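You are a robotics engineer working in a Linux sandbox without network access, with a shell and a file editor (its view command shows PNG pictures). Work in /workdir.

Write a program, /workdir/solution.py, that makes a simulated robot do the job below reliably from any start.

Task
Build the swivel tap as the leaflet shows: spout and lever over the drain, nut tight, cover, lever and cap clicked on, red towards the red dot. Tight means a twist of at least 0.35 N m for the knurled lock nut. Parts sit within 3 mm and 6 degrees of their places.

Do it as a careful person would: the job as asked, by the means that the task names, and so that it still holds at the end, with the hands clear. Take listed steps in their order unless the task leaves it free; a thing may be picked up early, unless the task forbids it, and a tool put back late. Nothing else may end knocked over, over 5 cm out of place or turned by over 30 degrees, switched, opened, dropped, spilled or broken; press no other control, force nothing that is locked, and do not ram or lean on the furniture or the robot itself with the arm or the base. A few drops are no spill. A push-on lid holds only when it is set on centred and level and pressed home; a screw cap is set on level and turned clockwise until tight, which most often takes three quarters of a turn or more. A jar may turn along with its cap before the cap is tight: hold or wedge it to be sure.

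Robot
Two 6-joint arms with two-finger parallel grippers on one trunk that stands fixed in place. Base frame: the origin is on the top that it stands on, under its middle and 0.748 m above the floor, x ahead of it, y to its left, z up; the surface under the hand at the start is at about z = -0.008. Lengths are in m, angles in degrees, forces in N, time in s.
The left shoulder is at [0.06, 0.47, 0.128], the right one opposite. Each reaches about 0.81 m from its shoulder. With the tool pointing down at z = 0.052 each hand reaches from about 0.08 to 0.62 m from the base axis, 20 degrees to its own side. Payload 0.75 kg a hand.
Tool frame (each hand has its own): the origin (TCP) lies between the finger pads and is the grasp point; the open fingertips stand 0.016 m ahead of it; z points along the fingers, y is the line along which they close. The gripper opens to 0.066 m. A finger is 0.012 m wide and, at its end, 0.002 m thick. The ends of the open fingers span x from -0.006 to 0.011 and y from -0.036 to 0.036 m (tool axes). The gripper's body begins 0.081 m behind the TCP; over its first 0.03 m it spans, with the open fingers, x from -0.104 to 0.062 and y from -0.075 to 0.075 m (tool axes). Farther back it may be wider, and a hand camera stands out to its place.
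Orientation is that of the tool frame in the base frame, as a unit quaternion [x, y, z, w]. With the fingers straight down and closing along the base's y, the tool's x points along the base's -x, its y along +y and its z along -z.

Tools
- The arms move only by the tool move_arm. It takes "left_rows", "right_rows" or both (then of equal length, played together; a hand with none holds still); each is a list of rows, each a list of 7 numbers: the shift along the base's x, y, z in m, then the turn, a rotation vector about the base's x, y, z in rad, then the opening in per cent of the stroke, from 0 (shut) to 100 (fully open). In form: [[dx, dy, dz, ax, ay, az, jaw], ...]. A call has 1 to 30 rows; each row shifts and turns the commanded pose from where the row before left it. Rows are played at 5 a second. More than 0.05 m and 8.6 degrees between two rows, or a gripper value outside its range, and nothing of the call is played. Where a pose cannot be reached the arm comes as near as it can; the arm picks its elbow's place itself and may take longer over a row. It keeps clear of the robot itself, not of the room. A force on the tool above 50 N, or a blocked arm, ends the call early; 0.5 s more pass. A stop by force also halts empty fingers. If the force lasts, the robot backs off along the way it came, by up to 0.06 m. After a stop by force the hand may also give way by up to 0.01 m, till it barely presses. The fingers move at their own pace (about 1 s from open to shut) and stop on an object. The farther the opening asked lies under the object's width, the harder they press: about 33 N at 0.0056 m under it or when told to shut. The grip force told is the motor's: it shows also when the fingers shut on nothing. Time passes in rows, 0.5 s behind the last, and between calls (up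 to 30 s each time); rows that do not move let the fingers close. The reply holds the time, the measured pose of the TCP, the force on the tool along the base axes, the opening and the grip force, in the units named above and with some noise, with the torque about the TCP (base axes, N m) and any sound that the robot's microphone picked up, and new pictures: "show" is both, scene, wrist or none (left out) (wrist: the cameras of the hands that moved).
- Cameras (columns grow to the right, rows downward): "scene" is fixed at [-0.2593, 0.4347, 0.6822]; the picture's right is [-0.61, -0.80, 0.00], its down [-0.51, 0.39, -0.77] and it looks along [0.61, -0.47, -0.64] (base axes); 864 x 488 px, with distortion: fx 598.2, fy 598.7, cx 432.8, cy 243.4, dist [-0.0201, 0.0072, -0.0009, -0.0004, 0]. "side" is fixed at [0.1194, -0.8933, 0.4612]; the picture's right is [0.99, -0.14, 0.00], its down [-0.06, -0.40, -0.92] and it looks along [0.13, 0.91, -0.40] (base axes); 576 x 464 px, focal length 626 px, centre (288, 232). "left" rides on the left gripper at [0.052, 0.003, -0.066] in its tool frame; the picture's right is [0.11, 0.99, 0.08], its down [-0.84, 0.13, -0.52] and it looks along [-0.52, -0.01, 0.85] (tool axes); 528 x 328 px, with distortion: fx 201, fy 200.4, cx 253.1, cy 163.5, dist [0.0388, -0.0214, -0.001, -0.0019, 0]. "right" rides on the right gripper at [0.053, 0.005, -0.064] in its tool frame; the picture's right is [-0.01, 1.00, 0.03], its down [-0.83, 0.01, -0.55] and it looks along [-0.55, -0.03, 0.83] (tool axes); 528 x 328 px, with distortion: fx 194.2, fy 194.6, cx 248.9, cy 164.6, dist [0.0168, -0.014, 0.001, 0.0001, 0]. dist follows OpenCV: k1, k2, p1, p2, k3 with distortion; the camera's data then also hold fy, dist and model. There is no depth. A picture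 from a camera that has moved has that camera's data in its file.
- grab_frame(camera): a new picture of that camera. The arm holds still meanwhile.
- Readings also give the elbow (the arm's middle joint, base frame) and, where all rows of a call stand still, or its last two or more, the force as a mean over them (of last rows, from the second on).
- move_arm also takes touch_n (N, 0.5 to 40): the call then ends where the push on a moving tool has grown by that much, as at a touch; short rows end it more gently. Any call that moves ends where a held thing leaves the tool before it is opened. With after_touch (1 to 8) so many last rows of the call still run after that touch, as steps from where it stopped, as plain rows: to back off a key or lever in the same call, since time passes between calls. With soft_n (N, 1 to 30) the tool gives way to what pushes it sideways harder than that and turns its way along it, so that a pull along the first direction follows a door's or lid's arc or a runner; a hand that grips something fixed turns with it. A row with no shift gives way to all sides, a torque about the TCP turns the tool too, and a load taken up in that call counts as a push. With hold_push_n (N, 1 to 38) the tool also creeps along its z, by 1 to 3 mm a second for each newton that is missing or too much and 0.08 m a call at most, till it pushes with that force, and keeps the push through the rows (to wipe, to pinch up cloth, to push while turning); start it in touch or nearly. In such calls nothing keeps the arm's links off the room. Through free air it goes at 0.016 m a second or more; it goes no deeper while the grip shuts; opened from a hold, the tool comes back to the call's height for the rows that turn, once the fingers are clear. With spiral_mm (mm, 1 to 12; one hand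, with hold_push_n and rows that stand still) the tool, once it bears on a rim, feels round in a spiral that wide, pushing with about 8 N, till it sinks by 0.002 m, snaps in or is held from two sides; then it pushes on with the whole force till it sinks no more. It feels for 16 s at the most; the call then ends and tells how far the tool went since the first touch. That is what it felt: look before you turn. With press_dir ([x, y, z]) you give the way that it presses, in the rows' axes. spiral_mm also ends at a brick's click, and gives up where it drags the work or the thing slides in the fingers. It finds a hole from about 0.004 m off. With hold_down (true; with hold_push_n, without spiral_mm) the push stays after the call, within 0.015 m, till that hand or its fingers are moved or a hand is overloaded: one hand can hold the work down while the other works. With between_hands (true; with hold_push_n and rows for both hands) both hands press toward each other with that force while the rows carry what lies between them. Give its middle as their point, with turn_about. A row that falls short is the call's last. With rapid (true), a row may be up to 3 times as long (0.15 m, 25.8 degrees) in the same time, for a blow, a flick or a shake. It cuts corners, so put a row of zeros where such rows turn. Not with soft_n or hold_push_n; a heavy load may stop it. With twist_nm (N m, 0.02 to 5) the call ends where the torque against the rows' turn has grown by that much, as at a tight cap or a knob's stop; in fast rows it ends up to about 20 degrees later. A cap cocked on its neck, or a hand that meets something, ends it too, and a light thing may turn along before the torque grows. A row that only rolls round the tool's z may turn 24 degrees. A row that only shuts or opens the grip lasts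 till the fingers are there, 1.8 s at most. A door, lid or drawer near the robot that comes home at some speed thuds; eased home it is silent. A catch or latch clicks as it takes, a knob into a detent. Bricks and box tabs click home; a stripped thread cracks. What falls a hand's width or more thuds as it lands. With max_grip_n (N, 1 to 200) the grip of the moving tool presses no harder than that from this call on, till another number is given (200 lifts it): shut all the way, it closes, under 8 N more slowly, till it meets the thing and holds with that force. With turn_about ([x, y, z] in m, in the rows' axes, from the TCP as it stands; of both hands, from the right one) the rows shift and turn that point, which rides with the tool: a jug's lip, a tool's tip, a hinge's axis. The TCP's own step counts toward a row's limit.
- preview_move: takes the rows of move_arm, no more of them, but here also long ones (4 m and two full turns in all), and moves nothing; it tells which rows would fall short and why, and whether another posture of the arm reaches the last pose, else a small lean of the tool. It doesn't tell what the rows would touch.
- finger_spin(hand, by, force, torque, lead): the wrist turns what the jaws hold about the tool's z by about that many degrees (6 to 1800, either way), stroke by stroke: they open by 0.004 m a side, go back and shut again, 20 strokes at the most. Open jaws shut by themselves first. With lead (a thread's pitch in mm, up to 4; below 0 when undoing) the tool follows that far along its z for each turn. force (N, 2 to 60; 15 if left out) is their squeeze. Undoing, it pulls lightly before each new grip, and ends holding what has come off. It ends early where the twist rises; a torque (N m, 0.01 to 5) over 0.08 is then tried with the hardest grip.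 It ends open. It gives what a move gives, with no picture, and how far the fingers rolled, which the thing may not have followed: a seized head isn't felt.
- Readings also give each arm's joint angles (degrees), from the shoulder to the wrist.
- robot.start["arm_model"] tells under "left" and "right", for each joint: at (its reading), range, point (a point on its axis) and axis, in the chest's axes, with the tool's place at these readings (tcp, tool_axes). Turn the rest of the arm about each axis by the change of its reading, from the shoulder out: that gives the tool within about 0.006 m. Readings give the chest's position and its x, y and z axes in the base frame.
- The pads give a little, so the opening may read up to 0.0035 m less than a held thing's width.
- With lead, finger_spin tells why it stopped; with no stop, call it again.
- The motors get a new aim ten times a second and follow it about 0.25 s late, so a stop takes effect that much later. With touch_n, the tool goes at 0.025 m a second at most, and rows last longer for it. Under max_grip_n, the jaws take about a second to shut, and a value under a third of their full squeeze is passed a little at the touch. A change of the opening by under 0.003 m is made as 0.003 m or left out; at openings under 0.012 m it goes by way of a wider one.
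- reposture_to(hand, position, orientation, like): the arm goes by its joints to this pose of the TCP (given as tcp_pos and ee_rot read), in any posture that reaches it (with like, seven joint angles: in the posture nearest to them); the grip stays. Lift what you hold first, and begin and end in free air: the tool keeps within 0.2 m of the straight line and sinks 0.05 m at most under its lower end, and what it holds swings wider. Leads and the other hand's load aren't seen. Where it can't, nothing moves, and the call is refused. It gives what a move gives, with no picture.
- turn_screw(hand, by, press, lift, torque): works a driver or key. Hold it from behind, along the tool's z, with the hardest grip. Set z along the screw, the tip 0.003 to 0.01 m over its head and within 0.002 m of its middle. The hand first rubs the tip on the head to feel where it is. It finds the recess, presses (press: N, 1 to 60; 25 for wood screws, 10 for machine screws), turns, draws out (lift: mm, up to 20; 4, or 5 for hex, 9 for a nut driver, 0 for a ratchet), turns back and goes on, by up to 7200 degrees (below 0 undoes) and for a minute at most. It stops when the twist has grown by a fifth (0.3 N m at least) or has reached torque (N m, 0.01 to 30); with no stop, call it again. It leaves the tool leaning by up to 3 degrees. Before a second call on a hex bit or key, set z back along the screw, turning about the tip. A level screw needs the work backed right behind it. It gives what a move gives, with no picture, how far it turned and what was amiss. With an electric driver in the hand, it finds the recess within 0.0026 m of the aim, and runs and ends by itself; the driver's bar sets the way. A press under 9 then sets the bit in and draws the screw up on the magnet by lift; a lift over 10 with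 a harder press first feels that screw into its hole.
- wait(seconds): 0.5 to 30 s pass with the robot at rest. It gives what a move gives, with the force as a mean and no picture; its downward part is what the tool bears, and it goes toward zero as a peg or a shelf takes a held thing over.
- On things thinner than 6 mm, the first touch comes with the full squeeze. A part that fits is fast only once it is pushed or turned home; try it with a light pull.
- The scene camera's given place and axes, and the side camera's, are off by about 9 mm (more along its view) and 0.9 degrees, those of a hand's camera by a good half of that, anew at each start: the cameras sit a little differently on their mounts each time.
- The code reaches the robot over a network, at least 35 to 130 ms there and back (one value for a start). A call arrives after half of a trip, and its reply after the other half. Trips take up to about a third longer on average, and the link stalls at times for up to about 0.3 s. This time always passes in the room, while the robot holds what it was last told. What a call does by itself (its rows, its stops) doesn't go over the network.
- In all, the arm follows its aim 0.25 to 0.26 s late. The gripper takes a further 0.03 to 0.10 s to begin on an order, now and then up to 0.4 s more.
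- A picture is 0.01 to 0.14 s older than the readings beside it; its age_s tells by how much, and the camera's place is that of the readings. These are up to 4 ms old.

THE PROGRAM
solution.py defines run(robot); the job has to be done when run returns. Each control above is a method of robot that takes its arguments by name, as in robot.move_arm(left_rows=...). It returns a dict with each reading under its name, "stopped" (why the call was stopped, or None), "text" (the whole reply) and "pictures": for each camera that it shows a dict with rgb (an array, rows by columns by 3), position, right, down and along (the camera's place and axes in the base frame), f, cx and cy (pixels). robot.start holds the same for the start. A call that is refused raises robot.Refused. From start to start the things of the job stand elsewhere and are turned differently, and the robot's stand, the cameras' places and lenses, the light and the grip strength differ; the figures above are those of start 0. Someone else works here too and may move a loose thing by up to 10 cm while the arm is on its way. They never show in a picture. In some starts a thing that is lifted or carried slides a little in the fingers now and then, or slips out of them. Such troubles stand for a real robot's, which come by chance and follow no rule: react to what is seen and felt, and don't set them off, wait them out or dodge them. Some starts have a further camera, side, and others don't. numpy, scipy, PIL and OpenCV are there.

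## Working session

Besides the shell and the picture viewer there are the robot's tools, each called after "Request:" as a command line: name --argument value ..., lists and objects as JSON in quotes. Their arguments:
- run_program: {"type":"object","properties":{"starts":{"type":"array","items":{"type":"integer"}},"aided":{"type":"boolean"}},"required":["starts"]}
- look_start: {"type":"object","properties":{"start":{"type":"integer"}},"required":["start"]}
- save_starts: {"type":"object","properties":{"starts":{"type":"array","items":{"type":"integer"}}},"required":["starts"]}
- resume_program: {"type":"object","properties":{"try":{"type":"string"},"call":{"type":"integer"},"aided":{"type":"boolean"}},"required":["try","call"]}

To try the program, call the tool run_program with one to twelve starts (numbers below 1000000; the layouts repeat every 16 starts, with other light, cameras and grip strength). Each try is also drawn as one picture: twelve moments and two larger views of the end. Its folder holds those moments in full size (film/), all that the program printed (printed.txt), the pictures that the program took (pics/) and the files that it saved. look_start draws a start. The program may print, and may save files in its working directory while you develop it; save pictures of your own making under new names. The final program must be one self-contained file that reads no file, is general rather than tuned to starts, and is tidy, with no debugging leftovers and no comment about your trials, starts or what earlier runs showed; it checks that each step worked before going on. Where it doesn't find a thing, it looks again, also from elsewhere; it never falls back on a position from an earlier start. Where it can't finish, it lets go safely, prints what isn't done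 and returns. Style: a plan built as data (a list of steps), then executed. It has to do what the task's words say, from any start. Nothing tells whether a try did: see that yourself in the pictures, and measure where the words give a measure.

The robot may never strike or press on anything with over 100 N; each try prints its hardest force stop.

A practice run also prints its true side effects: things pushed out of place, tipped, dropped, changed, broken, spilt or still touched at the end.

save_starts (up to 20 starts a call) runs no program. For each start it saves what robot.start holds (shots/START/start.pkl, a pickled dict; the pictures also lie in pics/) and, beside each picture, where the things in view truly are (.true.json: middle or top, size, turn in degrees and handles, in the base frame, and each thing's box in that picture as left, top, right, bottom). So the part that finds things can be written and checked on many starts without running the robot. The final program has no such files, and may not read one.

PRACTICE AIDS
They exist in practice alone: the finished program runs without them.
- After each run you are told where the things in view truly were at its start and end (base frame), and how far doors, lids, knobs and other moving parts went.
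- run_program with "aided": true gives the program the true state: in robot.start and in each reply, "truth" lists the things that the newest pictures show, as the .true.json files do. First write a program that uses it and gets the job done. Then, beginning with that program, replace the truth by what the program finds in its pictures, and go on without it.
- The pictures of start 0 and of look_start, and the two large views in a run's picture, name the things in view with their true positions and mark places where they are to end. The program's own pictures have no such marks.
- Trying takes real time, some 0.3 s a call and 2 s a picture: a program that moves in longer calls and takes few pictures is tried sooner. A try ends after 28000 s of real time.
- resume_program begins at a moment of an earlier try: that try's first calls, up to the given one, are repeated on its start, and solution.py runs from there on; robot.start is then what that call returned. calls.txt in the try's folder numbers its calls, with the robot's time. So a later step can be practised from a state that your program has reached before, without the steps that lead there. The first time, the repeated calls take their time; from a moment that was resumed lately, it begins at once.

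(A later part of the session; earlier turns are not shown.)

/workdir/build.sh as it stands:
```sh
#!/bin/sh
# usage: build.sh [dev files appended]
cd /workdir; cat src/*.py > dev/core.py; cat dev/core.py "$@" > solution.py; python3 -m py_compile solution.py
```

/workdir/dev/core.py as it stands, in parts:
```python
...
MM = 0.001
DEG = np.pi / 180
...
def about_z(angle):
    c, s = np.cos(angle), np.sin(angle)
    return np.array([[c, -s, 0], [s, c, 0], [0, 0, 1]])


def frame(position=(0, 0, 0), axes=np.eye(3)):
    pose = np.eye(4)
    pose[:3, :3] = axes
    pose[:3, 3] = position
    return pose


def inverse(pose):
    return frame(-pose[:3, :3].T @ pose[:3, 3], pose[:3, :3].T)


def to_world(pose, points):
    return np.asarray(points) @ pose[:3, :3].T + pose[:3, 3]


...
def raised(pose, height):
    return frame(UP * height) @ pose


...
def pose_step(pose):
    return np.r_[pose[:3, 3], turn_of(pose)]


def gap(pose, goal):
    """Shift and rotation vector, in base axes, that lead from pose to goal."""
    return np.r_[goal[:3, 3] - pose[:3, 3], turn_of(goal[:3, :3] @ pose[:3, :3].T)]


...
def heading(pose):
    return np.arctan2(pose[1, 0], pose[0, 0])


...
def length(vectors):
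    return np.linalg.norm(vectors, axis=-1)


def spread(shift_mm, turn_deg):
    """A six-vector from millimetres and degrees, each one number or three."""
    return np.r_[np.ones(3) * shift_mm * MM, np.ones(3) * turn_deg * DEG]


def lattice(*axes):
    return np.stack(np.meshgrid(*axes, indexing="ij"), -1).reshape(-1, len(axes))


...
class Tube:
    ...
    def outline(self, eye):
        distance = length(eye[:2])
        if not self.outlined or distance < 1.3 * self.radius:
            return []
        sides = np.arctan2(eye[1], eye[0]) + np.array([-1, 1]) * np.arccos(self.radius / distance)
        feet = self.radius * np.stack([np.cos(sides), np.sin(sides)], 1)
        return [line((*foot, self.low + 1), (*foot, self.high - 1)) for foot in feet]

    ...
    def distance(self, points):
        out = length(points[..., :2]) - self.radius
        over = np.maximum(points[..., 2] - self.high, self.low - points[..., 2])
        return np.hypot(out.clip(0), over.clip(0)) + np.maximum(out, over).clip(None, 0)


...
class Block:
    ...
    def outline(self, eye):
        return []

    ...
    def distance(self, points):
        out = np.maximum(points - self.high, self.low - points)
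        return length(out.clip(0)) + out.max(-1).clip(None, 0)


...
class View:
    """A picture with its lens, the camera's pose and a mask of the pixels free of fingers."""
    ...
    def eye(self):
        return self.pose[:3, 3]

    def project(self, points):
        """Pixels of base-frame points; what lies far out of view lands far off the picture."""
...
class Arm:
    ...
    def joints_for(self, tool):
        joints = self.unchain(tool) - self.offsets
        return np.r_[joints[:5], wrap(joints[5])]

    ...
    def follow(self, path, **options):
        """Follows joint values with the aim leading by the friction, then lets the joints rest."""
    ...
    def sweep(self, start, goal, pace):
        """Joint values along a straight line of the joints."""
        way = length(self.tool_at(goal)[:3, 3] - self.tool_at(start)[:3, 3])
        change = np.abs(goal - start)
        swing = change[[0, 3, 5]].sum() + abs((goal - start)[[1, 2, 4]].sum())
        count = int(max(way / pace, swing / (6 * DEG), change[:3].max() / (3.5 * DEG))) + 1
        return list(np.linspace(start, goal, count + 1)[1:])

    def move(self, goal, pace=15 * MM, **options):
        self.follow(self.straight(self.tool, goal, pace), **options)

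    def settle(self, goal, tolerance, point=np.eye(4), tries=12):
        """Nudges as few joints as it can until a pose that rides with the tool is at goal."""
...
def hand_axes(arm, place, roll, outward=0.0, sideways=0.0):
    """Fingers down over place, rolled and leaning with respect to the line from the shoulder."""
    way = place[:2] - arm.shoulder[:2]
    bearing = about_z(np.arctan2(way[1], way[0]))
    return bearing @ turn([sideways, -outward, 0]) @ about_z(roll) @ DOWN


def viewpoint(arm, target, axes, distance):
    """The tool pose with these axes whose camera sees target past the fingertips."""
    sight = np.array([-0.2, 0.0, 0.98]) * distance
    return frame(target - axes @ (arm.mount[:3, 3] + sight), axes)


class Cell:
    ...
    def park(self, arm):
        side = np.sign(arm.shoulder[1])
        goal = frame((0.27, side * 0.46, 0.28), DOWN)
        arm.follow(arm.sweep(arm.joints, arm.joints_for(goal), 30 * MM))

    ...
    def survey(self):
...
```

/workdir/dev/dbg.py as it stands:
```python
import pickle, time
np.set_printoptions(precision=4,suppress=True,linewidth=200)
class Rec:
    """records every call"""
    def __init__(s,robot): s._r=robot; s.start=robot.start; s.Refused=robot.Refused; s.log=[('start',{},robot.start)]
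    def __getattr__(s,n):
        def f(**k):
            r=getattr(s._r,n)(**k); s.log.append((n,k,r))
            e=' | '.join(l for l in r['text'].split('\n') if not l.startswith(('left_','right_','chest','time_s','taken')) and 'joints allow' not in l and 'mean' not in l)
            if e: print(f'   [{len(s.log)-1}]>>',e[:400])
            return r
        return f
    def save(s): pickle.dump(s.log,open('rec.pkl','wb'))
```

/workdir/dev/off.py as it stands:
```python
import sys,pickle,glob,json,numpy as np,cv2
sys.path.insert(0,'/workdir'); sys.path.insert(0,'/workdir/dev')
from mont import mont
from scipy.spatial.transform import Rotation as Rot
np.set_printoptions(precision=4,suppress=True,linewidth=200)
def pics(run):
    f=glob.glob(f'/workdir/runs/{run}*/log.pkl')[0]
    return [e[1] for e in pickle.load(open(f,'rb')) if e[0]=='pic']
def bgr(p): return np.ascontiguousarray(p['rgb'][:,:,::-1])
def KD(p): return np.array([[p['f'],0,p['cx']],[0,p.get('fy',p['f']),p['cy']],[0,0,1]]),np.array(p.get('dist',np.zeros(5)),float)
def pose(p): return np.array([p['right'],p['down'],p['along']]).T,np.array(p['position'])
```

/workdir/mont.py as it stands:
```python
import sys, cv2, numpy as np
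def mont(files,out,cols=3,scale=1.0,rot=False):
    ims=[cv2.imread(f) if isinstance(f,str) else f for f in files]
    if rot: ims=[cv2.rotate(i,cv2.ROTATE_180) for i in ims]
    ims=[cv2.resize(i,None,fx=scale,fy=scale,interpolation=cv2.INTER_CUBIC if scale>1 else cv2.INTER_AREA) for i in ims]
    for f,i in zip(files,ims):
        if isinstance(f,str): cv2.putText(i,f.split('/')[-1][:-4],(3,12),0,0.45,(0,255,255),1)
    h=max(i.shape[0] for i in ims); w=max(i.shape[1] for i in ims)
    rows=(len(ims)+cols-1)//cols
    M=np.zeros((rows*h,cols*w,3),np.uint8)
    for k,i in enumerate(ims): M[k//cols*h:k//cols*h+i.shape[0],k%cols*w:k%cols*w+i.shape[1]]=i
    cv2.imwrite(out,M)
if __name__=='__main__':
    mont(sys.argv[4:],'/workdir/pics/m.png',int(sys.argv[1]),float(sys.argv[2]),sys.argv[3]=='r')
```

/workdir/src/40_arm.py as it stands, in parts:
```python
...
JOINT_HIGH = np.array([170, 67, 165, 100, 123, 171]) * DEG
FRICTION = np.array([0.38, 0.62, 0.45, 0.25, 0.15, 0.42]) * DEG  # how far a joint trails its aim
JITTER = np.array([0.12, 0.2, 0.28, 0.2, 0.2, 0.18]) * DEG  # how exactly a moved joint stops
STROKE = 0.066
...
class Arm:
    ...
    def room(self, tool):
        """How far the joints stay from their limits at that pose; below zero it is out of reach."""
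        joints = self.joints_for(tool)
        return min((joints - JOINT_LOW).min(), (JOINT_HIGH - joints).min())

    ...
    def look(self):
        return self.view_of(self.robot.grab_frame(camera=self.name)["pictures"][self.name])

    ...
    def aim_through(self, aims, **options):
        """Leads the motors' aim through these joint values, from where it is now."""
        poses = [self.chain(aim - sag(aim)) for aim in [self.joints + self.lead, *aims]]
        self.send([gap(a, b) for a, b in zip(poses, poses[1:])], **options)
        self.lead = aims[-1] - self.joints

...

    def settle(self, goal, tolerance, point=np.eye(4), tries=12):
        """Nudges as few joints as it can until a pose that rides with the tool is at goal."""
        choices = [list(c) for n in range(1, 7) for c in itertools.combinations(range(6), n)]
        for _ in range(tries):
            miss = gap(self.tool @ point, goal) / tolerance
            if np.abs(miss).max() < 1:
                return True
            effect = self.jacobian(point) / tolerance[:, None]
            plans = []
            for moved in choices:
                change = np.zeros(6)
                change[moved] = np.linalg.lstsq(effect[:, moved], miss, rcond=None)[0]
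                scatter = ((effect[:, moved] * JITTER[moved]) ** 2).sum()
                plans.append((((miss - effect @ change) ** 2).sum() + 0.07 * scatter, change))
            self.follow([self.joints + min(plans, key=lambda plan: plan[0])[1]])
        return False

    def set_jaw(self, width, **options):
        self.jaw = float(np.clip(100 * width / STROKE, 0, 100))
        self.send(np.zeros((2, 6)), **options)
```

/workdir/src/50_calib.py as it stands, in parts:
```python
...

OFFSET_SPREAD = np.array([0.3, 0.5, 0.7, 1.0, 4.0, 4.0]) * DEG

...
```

```bash
cd /workdir; cat >> dev/off.py <<'EOF'
class End(Exception): pass
class Replay:
    class Refused(Exception): pass
    def __init__(s,run): s.log=pickle.load(open(glob.glob(f'/workdir/runs/{run}/rec.pkl')[0],'rb')); s.start=s.log[0][2]; s.i=0
    def __getattr__(s,n):
        def f(**k):
            s.i+=1
            if s.i>=len(s.log) or s.log[s.i][0]!=n: raise End(f'diverged at {s.i}')
            return s.log[s.i][2]
        return f
EOF
cat > dev/t10.py <<'EOF'
from off import *
from core import *
import io,contextlib
np.set_printoptions(precision=2)
r=Replay('008_start0'); c=Cell(r); c.survey(); k=c.calibration
for a in c.arms: print(a.offsets/DEG,pose_step(inverse(a.told_mount)@a.mount)/spread(1,1),pose_step(inverse(k.mounts[a][0])@a.mount)/spread(1,1))
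a=c.arms[0]; p=k.plate.position+[0,0,0.16]; rng=np.random.default_rng(0); o=[]
of=a.follow
def fol(path,**kw):
    q=a.joints; l=a.lead; of(path,**kw)
    if len(path)==1: o.append(np.r_[path[0]-q,a.joints-q,l]/DEG)
a.follow(a.sweep(a.joints,a.joints_for(frame(p+[0,0,0.03],hand_axes(a,p,0,15*DEG))),0.03))
for i in range(16):
    g=frame(p+rng.normal(0,0.004,3),hand_axes(a,p,rng.normal(0,0.1),15*DEG)); a.follow=of; a.move(g); a.follow=fol; a.settle(g,spread((0.35,0.35,1),0.6))
o=np.array(o)
for r_ in o[:32]: print(' '.join('    .' if abs(v)<1e-9 else f'{v:5.2f}' for v in r_[:6]),'|',' '.join(f'{v:5.2f}' for v in r_[6:12]))
for j in range(6):
    m=o[:,j]!=0; print(j,m.sum(),'still sd',o[~m,6+j].std().round(3),'asked',np.abs(o[m,j]).mean().round(3),'got',(o[m,6+j]*np.sign(o[m,j])).mean().round(3),(o[m,6+j]-o[m,j]).std().round(3))
EOF
python3 dev/t10.py
```

```text
[ 0.34 -0.27  0.55  0.14  2.23  4.1 ] [-7.05  2.45 -1.66 -0.    0.12  0.53] [ 0.51  0.07 -0.02  0.01 -0.33 -0.01]
[-1.13 -0.54  0.51  4.54  0.44  2.77] [-1.74 -2.63 -0.94 -0.12  0.33  0.15] [-0.58  0.03 -0.07 -0.02  0.41 -0.01]
    .  0.17     . -0.25  0.06 -0.24 |  0.02  0.22 -0.06 -0.60  0.28 -0.36
    .     .     .  0.28 -0.15  0.17 | -0.03 -0.08  0.10  0.57 -0.20  0.46
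    .     .     . -0.21 -0.08 -0.35 |  0.01  0.07 -0.12 -0.23 -0.27 -0.82
    .     .     .     .  0.33  0.48 | -0.03 -0.10  0.22  0.02  0.35  0.85
    .     .     .     . -0.28 -0.40 |  0.05  0.04 -0.10 -0.12 -0.30 -0.55
    .     .     .     .  0.15  0.23 | -0.00  0.01 -0.02  0.17  0.36  0.22
    .     .     . -0.11 -0.19     . | -0.02 -0.02  0.07 -0.34 -0.63 -0.04
    .     .     .  0.29  0.34     . |  0.03  0.02 -0.09  0.49  0.35  0.13
    .     .     . -0.30  0.10 -0.06 | -0.05 -0.01 -0.05 -0.27  0.66 -0.40
    .     .     .  0.10 -0.51  0.24 |  0.01  0.01 -0.04  0.26 -0.58  0.51
    .  0.06     . -0.17  0.13 -0.26 | -0.00  0.26  0.05 -0.55  0.04 -0.29
    . -0.22     .  0.38     .     . |  0.03 -0.06 -0.10  0.58 -0.18  0.05
    .     .     .  0.25 -0.39  0.11 |  0.05  0.01  0.01  0.40 -0.31  0.26
    .     .     . -0.28 -0.09     . | -0.03 -0.01 -0.01 -0.34 -0.05 -0.10
    .     .     .  0.15     .     . | -0.01  0.04 -0.07  0.20  0.15  0.05
    .  0.22     . -0.08  0.18 -0.23 |  0.01  0.28 -0.11  0.01  0.18 -0.51
    .     .     . -0.12  0.12  0.30 | -0.02 -0.03  0.06 -0.03 -0.02  0.20
 0.23 -0.21     .     .  0.12     . |  0.50 -0.38 -0.03 -0.10  0.15  0.16
-0.23  0.19     .     .     . -0.07 | -0.30  0.20  0.04 -0.21  0.12 -0.40
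    .     .     .  0.42 -0.17  0.18 | -0.01  0.03 -0.06  0.41 -0.39  0.45
    .     .     .     .  0.30 -0.27 | -0.02  0.01  0.01  0.07  0.66 -0.09
    .     .     .     . -0.37 -0.23 |  0.01 -0.07  0.09  0.12 -0.64 -0.39
    .     .     . -0.13  0.15  0.17 | -0.00  0.02 -0.00 -0.04  0.24  0.27
    .     .     . -0.07 -0.08 -0.10 |  0.05  0.00  0.01 -0.51 -0.28 -0.17
    .     .     .  0.30  0.18  0.17 | -0.02 -0.00 -0.01  0.78  0.28  0.13
    .     .     . -0.43 -0.09     . | -0.04  0.04 -0.07 -0.80  0.03  0.02
    .     .     .  0.48     . -0.10 |  0.05 -0.02  0.04  0.56 -0.02 -0.21
    .     .     . -0.20 -0.06  0.20 |  0.00 -0.04  0.06 -0.04 -0.02  0.28
    .     .     . -0.17 -0.12 -0.07 | -0.03  0.02 -0.04 -0.06 -0.03 -0.27
    .     .     .  0.23  0.33  0.05 |  0.05 -0.02  0.04  0.20  0.27  0.21
    . -0.27     .  0.17 -0.31 -0.11 | -0.04 -0.00  0.01  0.38 -0.77 -0.47
    . -0.27     . -0.10  0.45  0.27 |  0.07 -0.23  0.12 -0.22  0.56  0.49
0 2 still sd 0.033 asked 0.231 got 0.402 0.171
1 48 still sd 0.051 asked 0.134 got 0.094 0.113
2 1 still sd 0.1 asked 0.216 got 0.573 0.0
3 118 still sd 0.136 asked 0.227 got 0.389 0.251
4 115 still sd 0.228 asked 0.224 got 0.33 0.24
5 103 still sd 0.101 asked 0.188 got 0.337 0.222
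```

```bash
cd /workdir; python3 - <<'EOF'
s=open('src/40_arm.py').read()
a=s.index("    def settle("); b=s.index("    def set_jaw")
s=s[:a]+'''    def settle(self, goal, tolerance, point=np.eye(4), tries=8):
        """Nudges the joints until a pose that rides with the tool is at goal."""
        wanted = self.joints_for(goal @ inverse(point))
        for _ in range(tries):
            if np.abs(gap(self.tool @ point, goal) / tolerance).max() < 1:
                break
            miss = wanted - self.joints
            self.aim_through([wanted + STICKING * np.tanh(miss / (0.08 * DEG))] * 2 + [wanted])
            self.lead = (0.5 * self.lead).clip(-FRICTION, FRICTION)

'''+s[b:]
s=s.replace("JITTER = np.array([0.12, 0.2, 0.28, 0.2, 0.2, 0.18]) * DEG  # how exactly a moved joint stops","STICKING = np.array([0.24, 0.55, 0.22, 0.08, 0.03, 0.26]) * DEG  # the same for a small nudge")
s=s.replace("[0.38, 0.62, 0.45, 0.25, 0.15, 0.42]","[0.33, 0.6, 0.38, 0.18, 0.1, 0.36]")
open('src/40_arm.py','w').write(s)
s=open('src/50_calib.py').read()
s=s.replace("[0.3, 0.5, 0.7, 1.0, 4.0, 4.0]","[1.5, 1.0, 1.5, 4.0, 4.0, 4.0]")
open('src/50_calib.py','w').write(s)
EOF
cat >> dev/dbg.py <<'EOF'
OFFS={'chrome spout':54.2,'tap lever':31.6,'tap cartridge':1.8}
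def true_pose(t,unit):
    R=about_z((t['yaw']+90)*DEG); p=np.array(t['centre'])+R[:,0]*OFFS.get(t['name'],0)*unit; p[2]=t['foot_top_z'][0]
    return frame(p,R)
EOF
cat > dev/e6.py <<'EOF'
def run(robot):
    r=Rec(robot); out=[]
    try:
        c=Cell(r); c.survey(); k=c.calibration
        print(len(c.views),len(k.sightings),'cost',round(c.result.cost,1),k.plate.position,round(heading(k.plate.pose)/DEG,2),round(k.plate.unit/MM,4))
        T={}
        for e in r.log:
            for t in e[2].get('truth') or []: T[t['name']]=t
        for n in ('slide ring','chrome spout','tap cartridge','knurled lock nut','dome cover','tap lever','index cap','plate'):
            P=true_pose(T[n],k.plate.unit) if n!='plate' else k.plate.pose; top=T[n]['foot_top_z'][1] if n!='plate' else 0.115
            a=c.arms[0 if P[1,3]>0 else 1]; p=np.array(T[n]['centre']) if n!='plate' else P[:3,3]+[0,0,0.07]
            for roll,o,s in ((0,0,0),(0,25,0),(0,45,0),(80,10,-25),(-80,10,25),(150,0,0),(-150,-15,0)):
                g=viewpoint(a,p,hand_axes(a,p,roll*DEG,o*DEG,-s*DEG),0.155 if n in('chrome spout','plate') else 0.125)
                g[2,3]=max(g[2,3],top+0.03)
                H=to_world(g,np.vstack([lattice(np.linspace(-.104,.062,8),np.linspace(-.075,.075,7),[-0.081,-.11]),lattice([0],np.linspace(-.06,.06,7),[-0.04,0])]))
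                if a.room(g)<0.05 or a.room(raised(g,0.2-g[2,3]))<0 or k.plate.distance(H).min()<0.02 or H[:,0].max()>0.5 or H[:,2].min()<0.02 or length(H[:,:2]).min()<0.08: continue
                a.follow(a.sweep(a.joints,a.joints_for(raised(g,0.2-g[2,3])),0.03)); a.move(g,0.025); v=a.look(); v.arm=a.name; out.append((n,P,vars(v)))
                a.move(raised(g,0.2-g[2,3]),0.03)
            c.park(a)
        pickle.dump((k.plate.pose,k.plate.unit,out),open('close.pkl','wb')); print([o[0][-4:] for o in out])
    finally: r.save()
EOF
./build.sh dev/dbg.py dev/e6.py
```

```text
(no output)
```

Request:
run_program --starts '[14,11]' --aided true

```text
start 14: the program ran to its end; ended at 791 s after 281 calls; force stops 0; side effects: none; picture: runs/009_start14/film.png
truly, at the start (base frame, m): slide ring middle [0.271, 0.302, 0.001], turned 94.0 degrees; chrome spout middle [0.218, 0.174, 0.017], turned 82.0 degrees; slide ring middle [0.136, 0.056, 0.001], turned -43.0 degrees; tap cartridge middle [0.261, -0.322, 0.027], turned 85.0 degrees; knurled lock nut middle [0.209, -0.283, 0.004], turned 178.0 degrees; dome cover middle [0.194, -0.17, 0.009], turned 54.0 degrees; tap lever middle [0.347, -0.206, 0.011], turned -50.0 degrees; index cap middle [0.286, -0.355, 0.001], turned 126.0 degrees; leaflet middle [0.572, -0.017, 0.137], turned -87.0 degrees
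truly, at the end (base frame, m): slide ring middle [0.271, 0.302, 0.001], turned 94.0 degrees; chrome spout middle [0.218, 0.174, 0.017], turned 82.0 degrees; slide ring middle [0.136, 0.056, 0.001], turned -43.0 degrees; tap cartridge middle [0.262, -0.324, 0.027], turned 83.0 degrees; knurled lock nut middle [0.209, -0.283, 0.004], turned 178.0 degrees; dome cover middle [0.194, -0.17, 0.009], turned 54.0 degrees; tap lever middle [0.347, -0.206, 0.011], turned -50.0 degrees; index cap middle [0.286, -0.355, 0.001], turned 126.0 degrees; plumbing toolbox lid middle [0.519, 0.441, 0.167], turned to -0.0 degrees (shut 0.0, open 105.0); plumbing toolbox middle [0.52, 0.441, 0.059], turned -92.0 degrees
truly, parts that move: plumbing toolbox lid turns from 0 (shut) to 105 (open) degrees: -0 at the start, -0 to -0 on the way, -0 at the end
28 19 cost 28.4 [ 0.3134 -0.046   0.0041] 7.06 1.0247
['ring', 'pout', 'pout', 'pout', 'pout', 'pout', 'pout', 'idge', 'idge', 'idge', 'idge', 'idge', 'idge', ' nut', ' nut', ' nut', ' nut', ' nut', ' nut', 'over', 'over', 'over', 'over', 'over', 'over', 'ever', 'ever', 'ever', 'ever', 'ever', 'ever', ' cap', ' cap', ' cap', ' cap', ' cap', ' cap', 'late', 'late', 'late', 'late', 'late', 'late']

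start 11: the program ran to its end; ended at 790 s after 280 calls; force stops 0; side effects: none; picture: runs/009_start11/film.png
truly, at the start (base frame, m): slide ring middle [0.106, 0.237, 0.002], turned 85.0 degrees; chrome spout middle [0.268, 0.306, 0.018], turned -50.0 degrees; slide ring middle [0.222, 0.413, 0.002], turned 78.0 degrees; tap cartridge middle [0.058, 0.135, 0.028], turned 100.0 degrees; knurled lock nut middle [0.162, -0.266, 0.006], turned -105.0 degrees; dome cover middle [0.255, -0.064, 0.011], turned -164.0 degrees; tap lever middle [0.345, -0.216, 0.012], turned 174.0 degrees; index cap middle [0.164, -0.159, 0.003], turned -108.0 degrees; leaflet middle [0.578, 0.094, 0.14], turned -76.0 degrees; plumbing toolbox lid middle [0.516, 0.58, 0.17], turned to -0.0 degrees (shut 0.0, open 105.0); plumbing toolbox middle [0.517, 0.58, 0.062], turned -77.0 degrees
truly, at the end (base frame, m): slide ring middle [0.106, 0.237, 0.002], turned 85.0 degrees; chrome spout middle [0.268, 0.306, 0.018], turned -50.0 degrees; slide ring middle [0.222, 0.413, 0.002], turned 78.0 degrees; tap cartridge middle [0.058, 0.135, 0.028], turned 100.0 degrees; knurled lock nut middle [0.162, -0.266, 0.006], turned -105.0 degrees; dome cover middle [0.19, -0.072, 0.011], turned -163.0 degrees; tap lever middle [0.345, -0.216, 0.012], turned 174.0 degrees; index cap middle [0.164, -0.159, 0.003], turned -108.0 degrees; plumbing toolbox lid middle [0.516, 0.58, 0.17], turned to -0.0 degrees (shut 0.0, open 105.0); plumbing toolbox middle [0.517, 0.58, 0.062], turned -77.0 degrees
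truly, parts that move: plumbing toolbox lid turns from 0 (shut) to 105 (open) degrees: -0 at the start, -0 to -0 on the way, -0 at the end
28 21 cost 30.3 [0.3115 0.1121 0.0069] 8.71 1.0059
   [71]>> left hand out of reach, approached as far as the arm can: row 6 (row 6: the arm would meet the robot's body; short by 0.019 m and 0.0 degrees)
   [76]>> left hand out of reach, approached as far as the arm can: row 6 (row 6: the arm would meet the robot's body; short by 0.025 m and 0.0 degrees)
   [81]>> left hand out of reach, approached as far as the arm can: row 6 (row 6: the arm would meet the robot's body; short by 0.012 m and 0.0 degrees)
['ring', 'ring', 'ring', 'ring', 'ring', 'pout', 'pout', 'pout', 'pout', 'pout', 'pout', 'idge', ' nut', ' nut', ' nut', ' nut', ' nut', ' nut', 'over', 'over', 'over', 'over', 'over', 'over', 'ever', 'ever', 'ever', 'ever', 'ever', 'ever', ' cap', ' cap', ' cap', ' cap', ' cap', ' cap', 'late', 'late', 'late', 'late', 'late', 'late', 'late']
```

```bash
cd /workdir; cat >> dev/off.py <<'EOF'
def closeups(run):
    from core import View
    pp,unit,o=pickle.load(open(f'/workdir/runs/{run}/close.pkl','rb')); out=[]
    for n,P,d in o:
        v=View.__new__(View); vars(v).update(d); out.append((n,P,v))
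    return pp,unit,out
def crop(v,p,rad,things=(),size=300,others=(),gam=0.8):
    c=v.project(np.array(p)); r=rad*v.focal[0]/((np.array(p)-v.eye)@v.pose[:3,2]); k=size/(2*r)
    M=np.array([[k,0,size/2-k*c[0]],[0,k,size/2-k*c[1]]])
    if v.arm is not None: M=np.array([[-k,0,size/2+k*c[0]],[0,-k,size/2+k*c[1]]])
    im=cv2.warpAffine((255*(v.rgb[:,:,::-1]/255)**gam).astype(np.uint8),M,(size,size),flags=cv2.INTER_CUBIC)
    for t,col in zip(things,[(0,255,0),(0,255,255),(255,0,255),(255,255,0)]*5):
        for u in v.outline(t,[o for o in others if o is not t])[1]@M[:,:2].T+M[:,2]: cv2.circle(im,tuple(int(x) for x in u*16),12,col,-1,cv2.LINE_AA,4)
    return im
EOF
cat > dev/t11.py <<'EOF'
from off import *
from core import *
pp,unit,o=closeups('009_start14'); ims=[]
for n,c,r,ids in (('chrome spout',(-50,0,20),.09,(0,2,3)),('tap lever',(-30,0,15),.07,(0,2,4)),('tap cartridge',(0,0,30),.04,(0,1,2,3,4,5)),('knurled lock nut',(0,0,8),.033,(0,2)),('dome cover',(0,0,12),.036,(0,2)),('index cap',(0,0,5),.016,(0,2)),('plate',(0,0,90),.035,(0,1,2,3,4,5))):
    L=[x for x in o if x[0]==n]
    for i in ids: ims.append(crop(L[i][2],to_world(L[i][1],np.array(c)*unit),r,size=320))
mont(ims,'/workdir/pics/m.png',6)
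EOF
python3 dev/t11.py
```

```text
(no output)
```

View /workdir/pics/m.png

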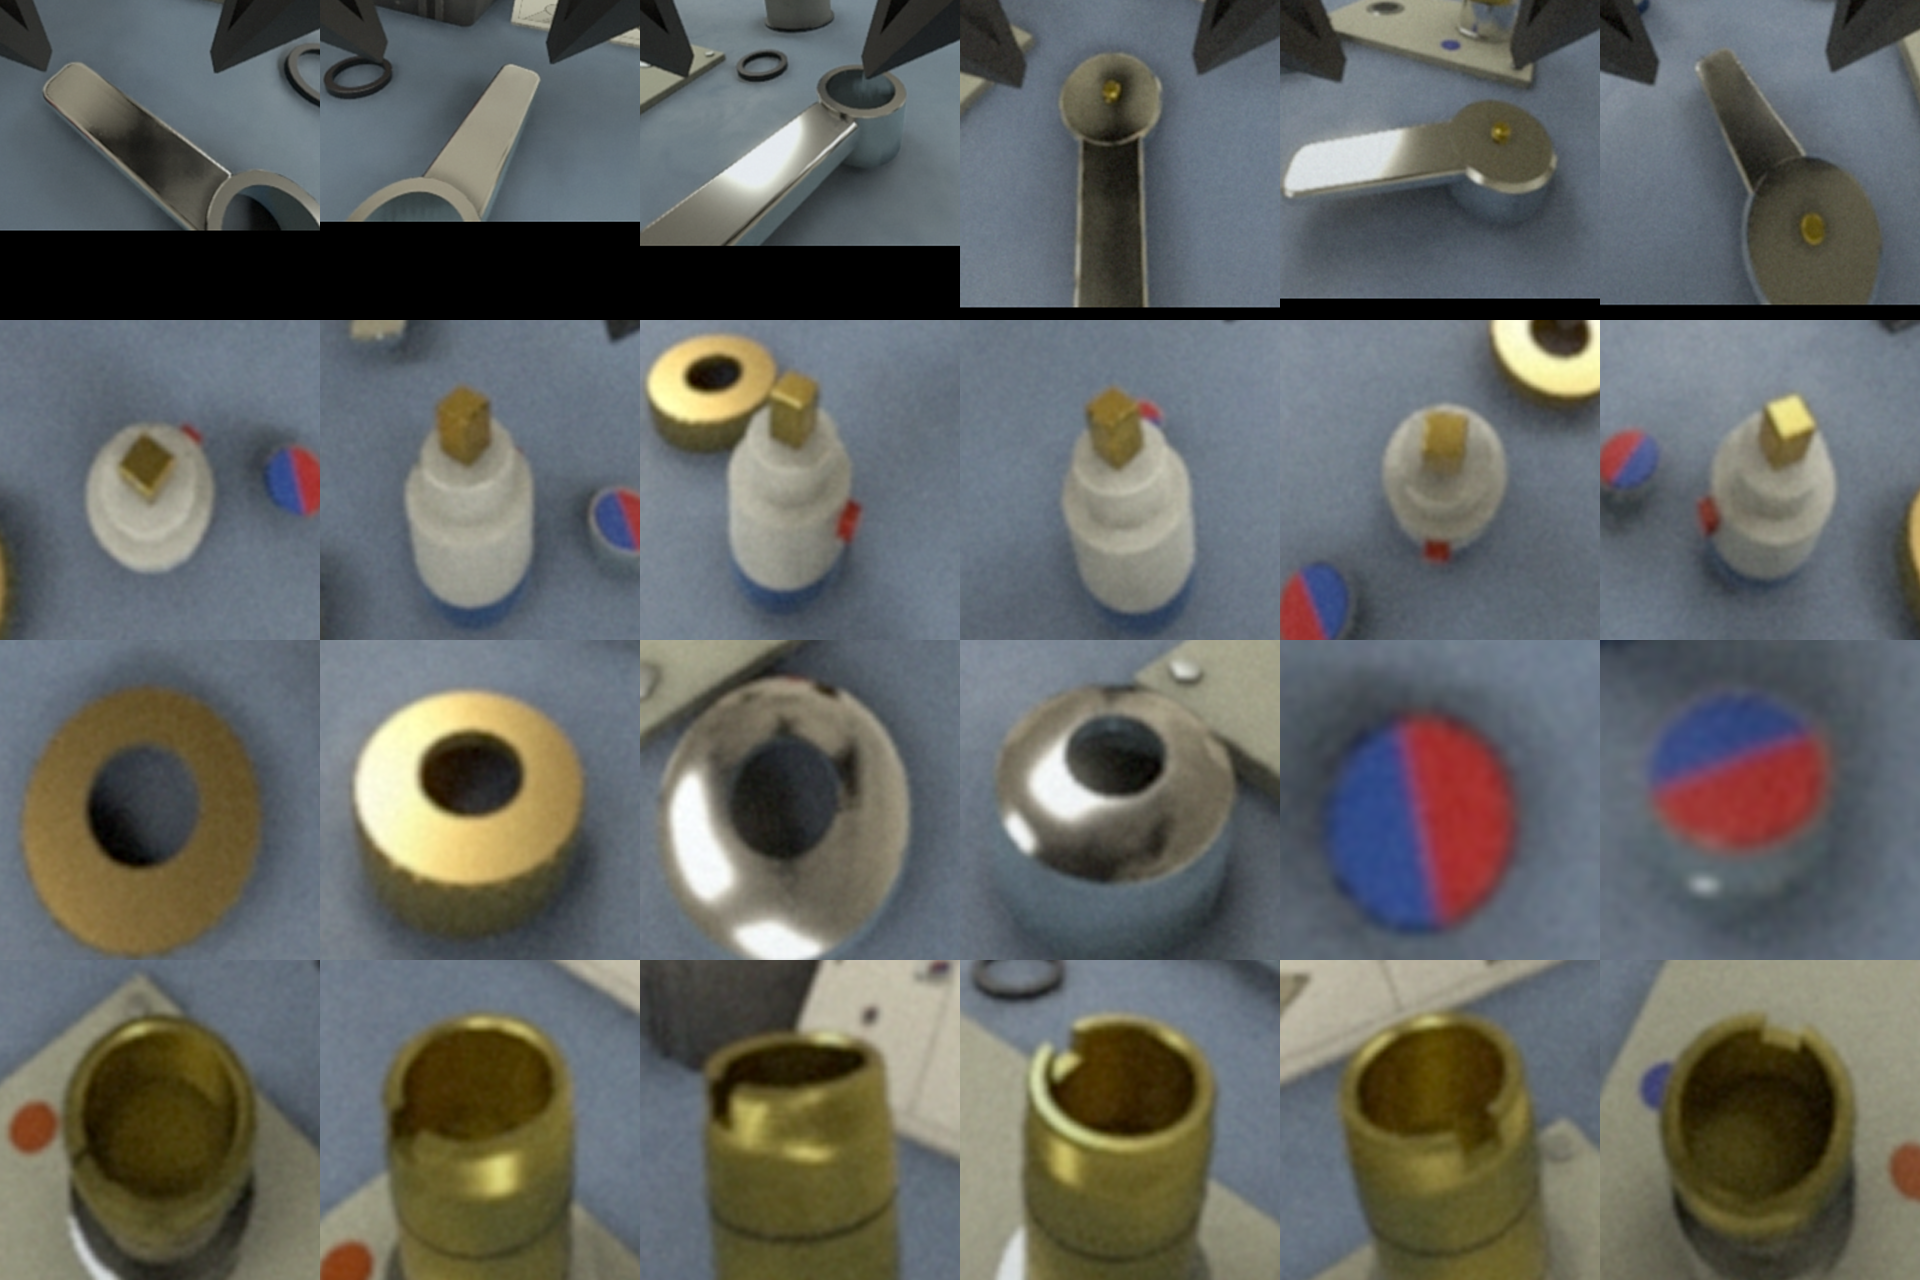

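```bash
cd /workdir && ls -la . src dev runs && cat build.sh && wc -l src/*.py
```

```text
.:
total 80
drwxr-xr-x  9 agent agent  4096 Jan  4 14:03 .
drwxr-xr-x 22 root  root   4096 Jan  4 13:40 ..
drwxr-xr-x  2 agent agent  4096 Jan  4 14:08 __pycache__
-rwxr-xr-x  1 agent agent   160 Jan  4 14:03 build.sh
drwxr-xr-x  2 agent agent  4096 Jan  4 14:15 dev
-rw-r--r--  1 agent agent   836 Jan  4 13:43 mont.py
drwxr-xr-x  2 agent agent  4096 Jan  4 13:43 pics
drwxr-xr-x 11 agent agent  4096 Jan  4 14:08 runs
drwxr-xr-x 38 agent agent  4096 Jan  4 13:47 shots
-rw-r--r--  1 agent agent 36674 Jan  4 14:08 solution.py
drwxr-xr-x  2 agent agent  4096 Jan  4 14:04 src
drwxr-xr-x  3 agent agent  4096 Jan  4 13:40 start0

dev:
total 368
drwxr-xr-x 2 agent agent   4096 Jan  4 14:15 .
drwxr-xr-x 9 agent agent   4096 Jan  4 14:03 ..
-rw-r--r-- 1 agent agent 245492 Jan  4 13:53 cal5.pkl
-rw-r--r-- 1 agent agent  34097 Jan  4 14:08 core.py
-rw-r--r-- 1 agent agent    894 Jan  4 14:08 dbg.py
-rw-r--r-- 1 agent agent   1203 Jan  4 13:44 e1.py
-rw-r--r-- 1 agent agent   1669 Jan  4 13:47 e2.py
-rw-r--r-- 1 agent agent   1419 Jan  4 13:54 e3.py
-rw-r--r-- 1 agent agent   1354 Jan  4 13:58 e4.py
-rw-r--r-- 1 agent agent    788 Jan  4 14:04 e5.py
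-rw-r--r-- 1 agent agent   1683 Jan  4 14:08 e6.py
-rw-r--r-- 1 agent agent   3631 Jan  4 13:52 ef.py
-rw-r--r-- 1 agent agent   1945 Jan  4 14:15 off.py
-rw-r--r-- 1 agent agent    629 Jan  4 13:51 t1.py
-rw-r--r-- 1 agent agent   1140 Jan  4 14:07 t10.py
-rw-r--r-- 1 agent agent    523 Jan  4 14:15 t11.py
-rw-r--r-- 1 agent agent    513 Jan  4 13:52 t2.py
-rw-r--r-- 1 agent agent   3775 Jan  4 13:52 t3.py
-rw-r--r-- 1 agent agent   2520 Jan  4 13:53 t4.py
-rw-r--r-- 1 agent agent    735 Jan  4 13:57 t5.py
-rw-r--r-- 1 agent agent    247 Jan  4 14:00 t6.py
-rw-r--r-- 1 agent agent   3057 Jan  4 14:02 t7.py
-rw-r--r-- 1 agent agent    503 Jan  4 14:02 t8.py
-rw-r--r-- 1 agent agent    880 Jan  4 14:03 t9.py
-rw-r--r-- 1 agent agent   3533 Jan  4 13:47 xlib.py

runs:
total 44
drwxr-xr-x 11 agent agent 4096 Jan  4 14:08 .
drwxr-xr-x  9 agent agent 4096 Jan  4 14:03 ..
drwxr-xr-x  4 agent agent 4096 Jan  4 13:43 002_start0
drwxr-xr-x  4 agent agent 4096 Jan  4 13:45 003_start0
drwxr-xr-x  4 agent agent 4096 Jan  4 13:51 005_start0
drwxr-xr-x  4 agent agent 4096 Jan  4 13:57 006_start0
drwxr-xr-x  4 agent agent 4096 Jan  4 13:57 006_start5
drwxr-xr-x  4 agent agent 4096 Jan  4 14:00 007_start0
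drwxr-xr-x  4 agent agent 4096 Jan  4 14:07 008_start0
drwxr-xr-x  4 agent agent 4096 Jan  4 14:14 009_start11
drwxr-xr-x  4 agent agent 4096 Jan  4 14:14 009_start14

src:
total 48
drwxr-xr-x 2 agent agent  4096 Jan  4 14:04 .
drwxr-xr-x 9 agent agent  4096 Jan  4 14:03 ..
-rw-r--r-- 1 agent agent  2764 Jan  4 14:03 10_geometry.py
-rw-r--r-- 1 agent agent  6450 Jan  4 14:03 20_shapes.py
-rw-r--r-- 1 agent agent 11109 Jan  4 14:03 30_vision.py
-rw-r--r-- 1 agent agent  7642 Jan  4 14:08 40_arm.py
-rw-r--r-- 1 agent agent  2785 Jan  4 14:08 50_calib.py
-rw-r--r-- 1 agent agent  3347 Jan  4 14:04 60_cell.py
#!/bin/sh
# usage: build.sh [dev files appended]
cd /workdir; cat src/*.py > dev/core.py; cat dev/core.py "$@" > solution.py; python3 -m py_compile solution.py
  111 src/10_geometry.py
  172 src/20_shapes.py
  228 src/30_vision.py
  166 src/40_arm.py
   64 src/50_calib.py
   75 src/60_cell.py
  816 total
```

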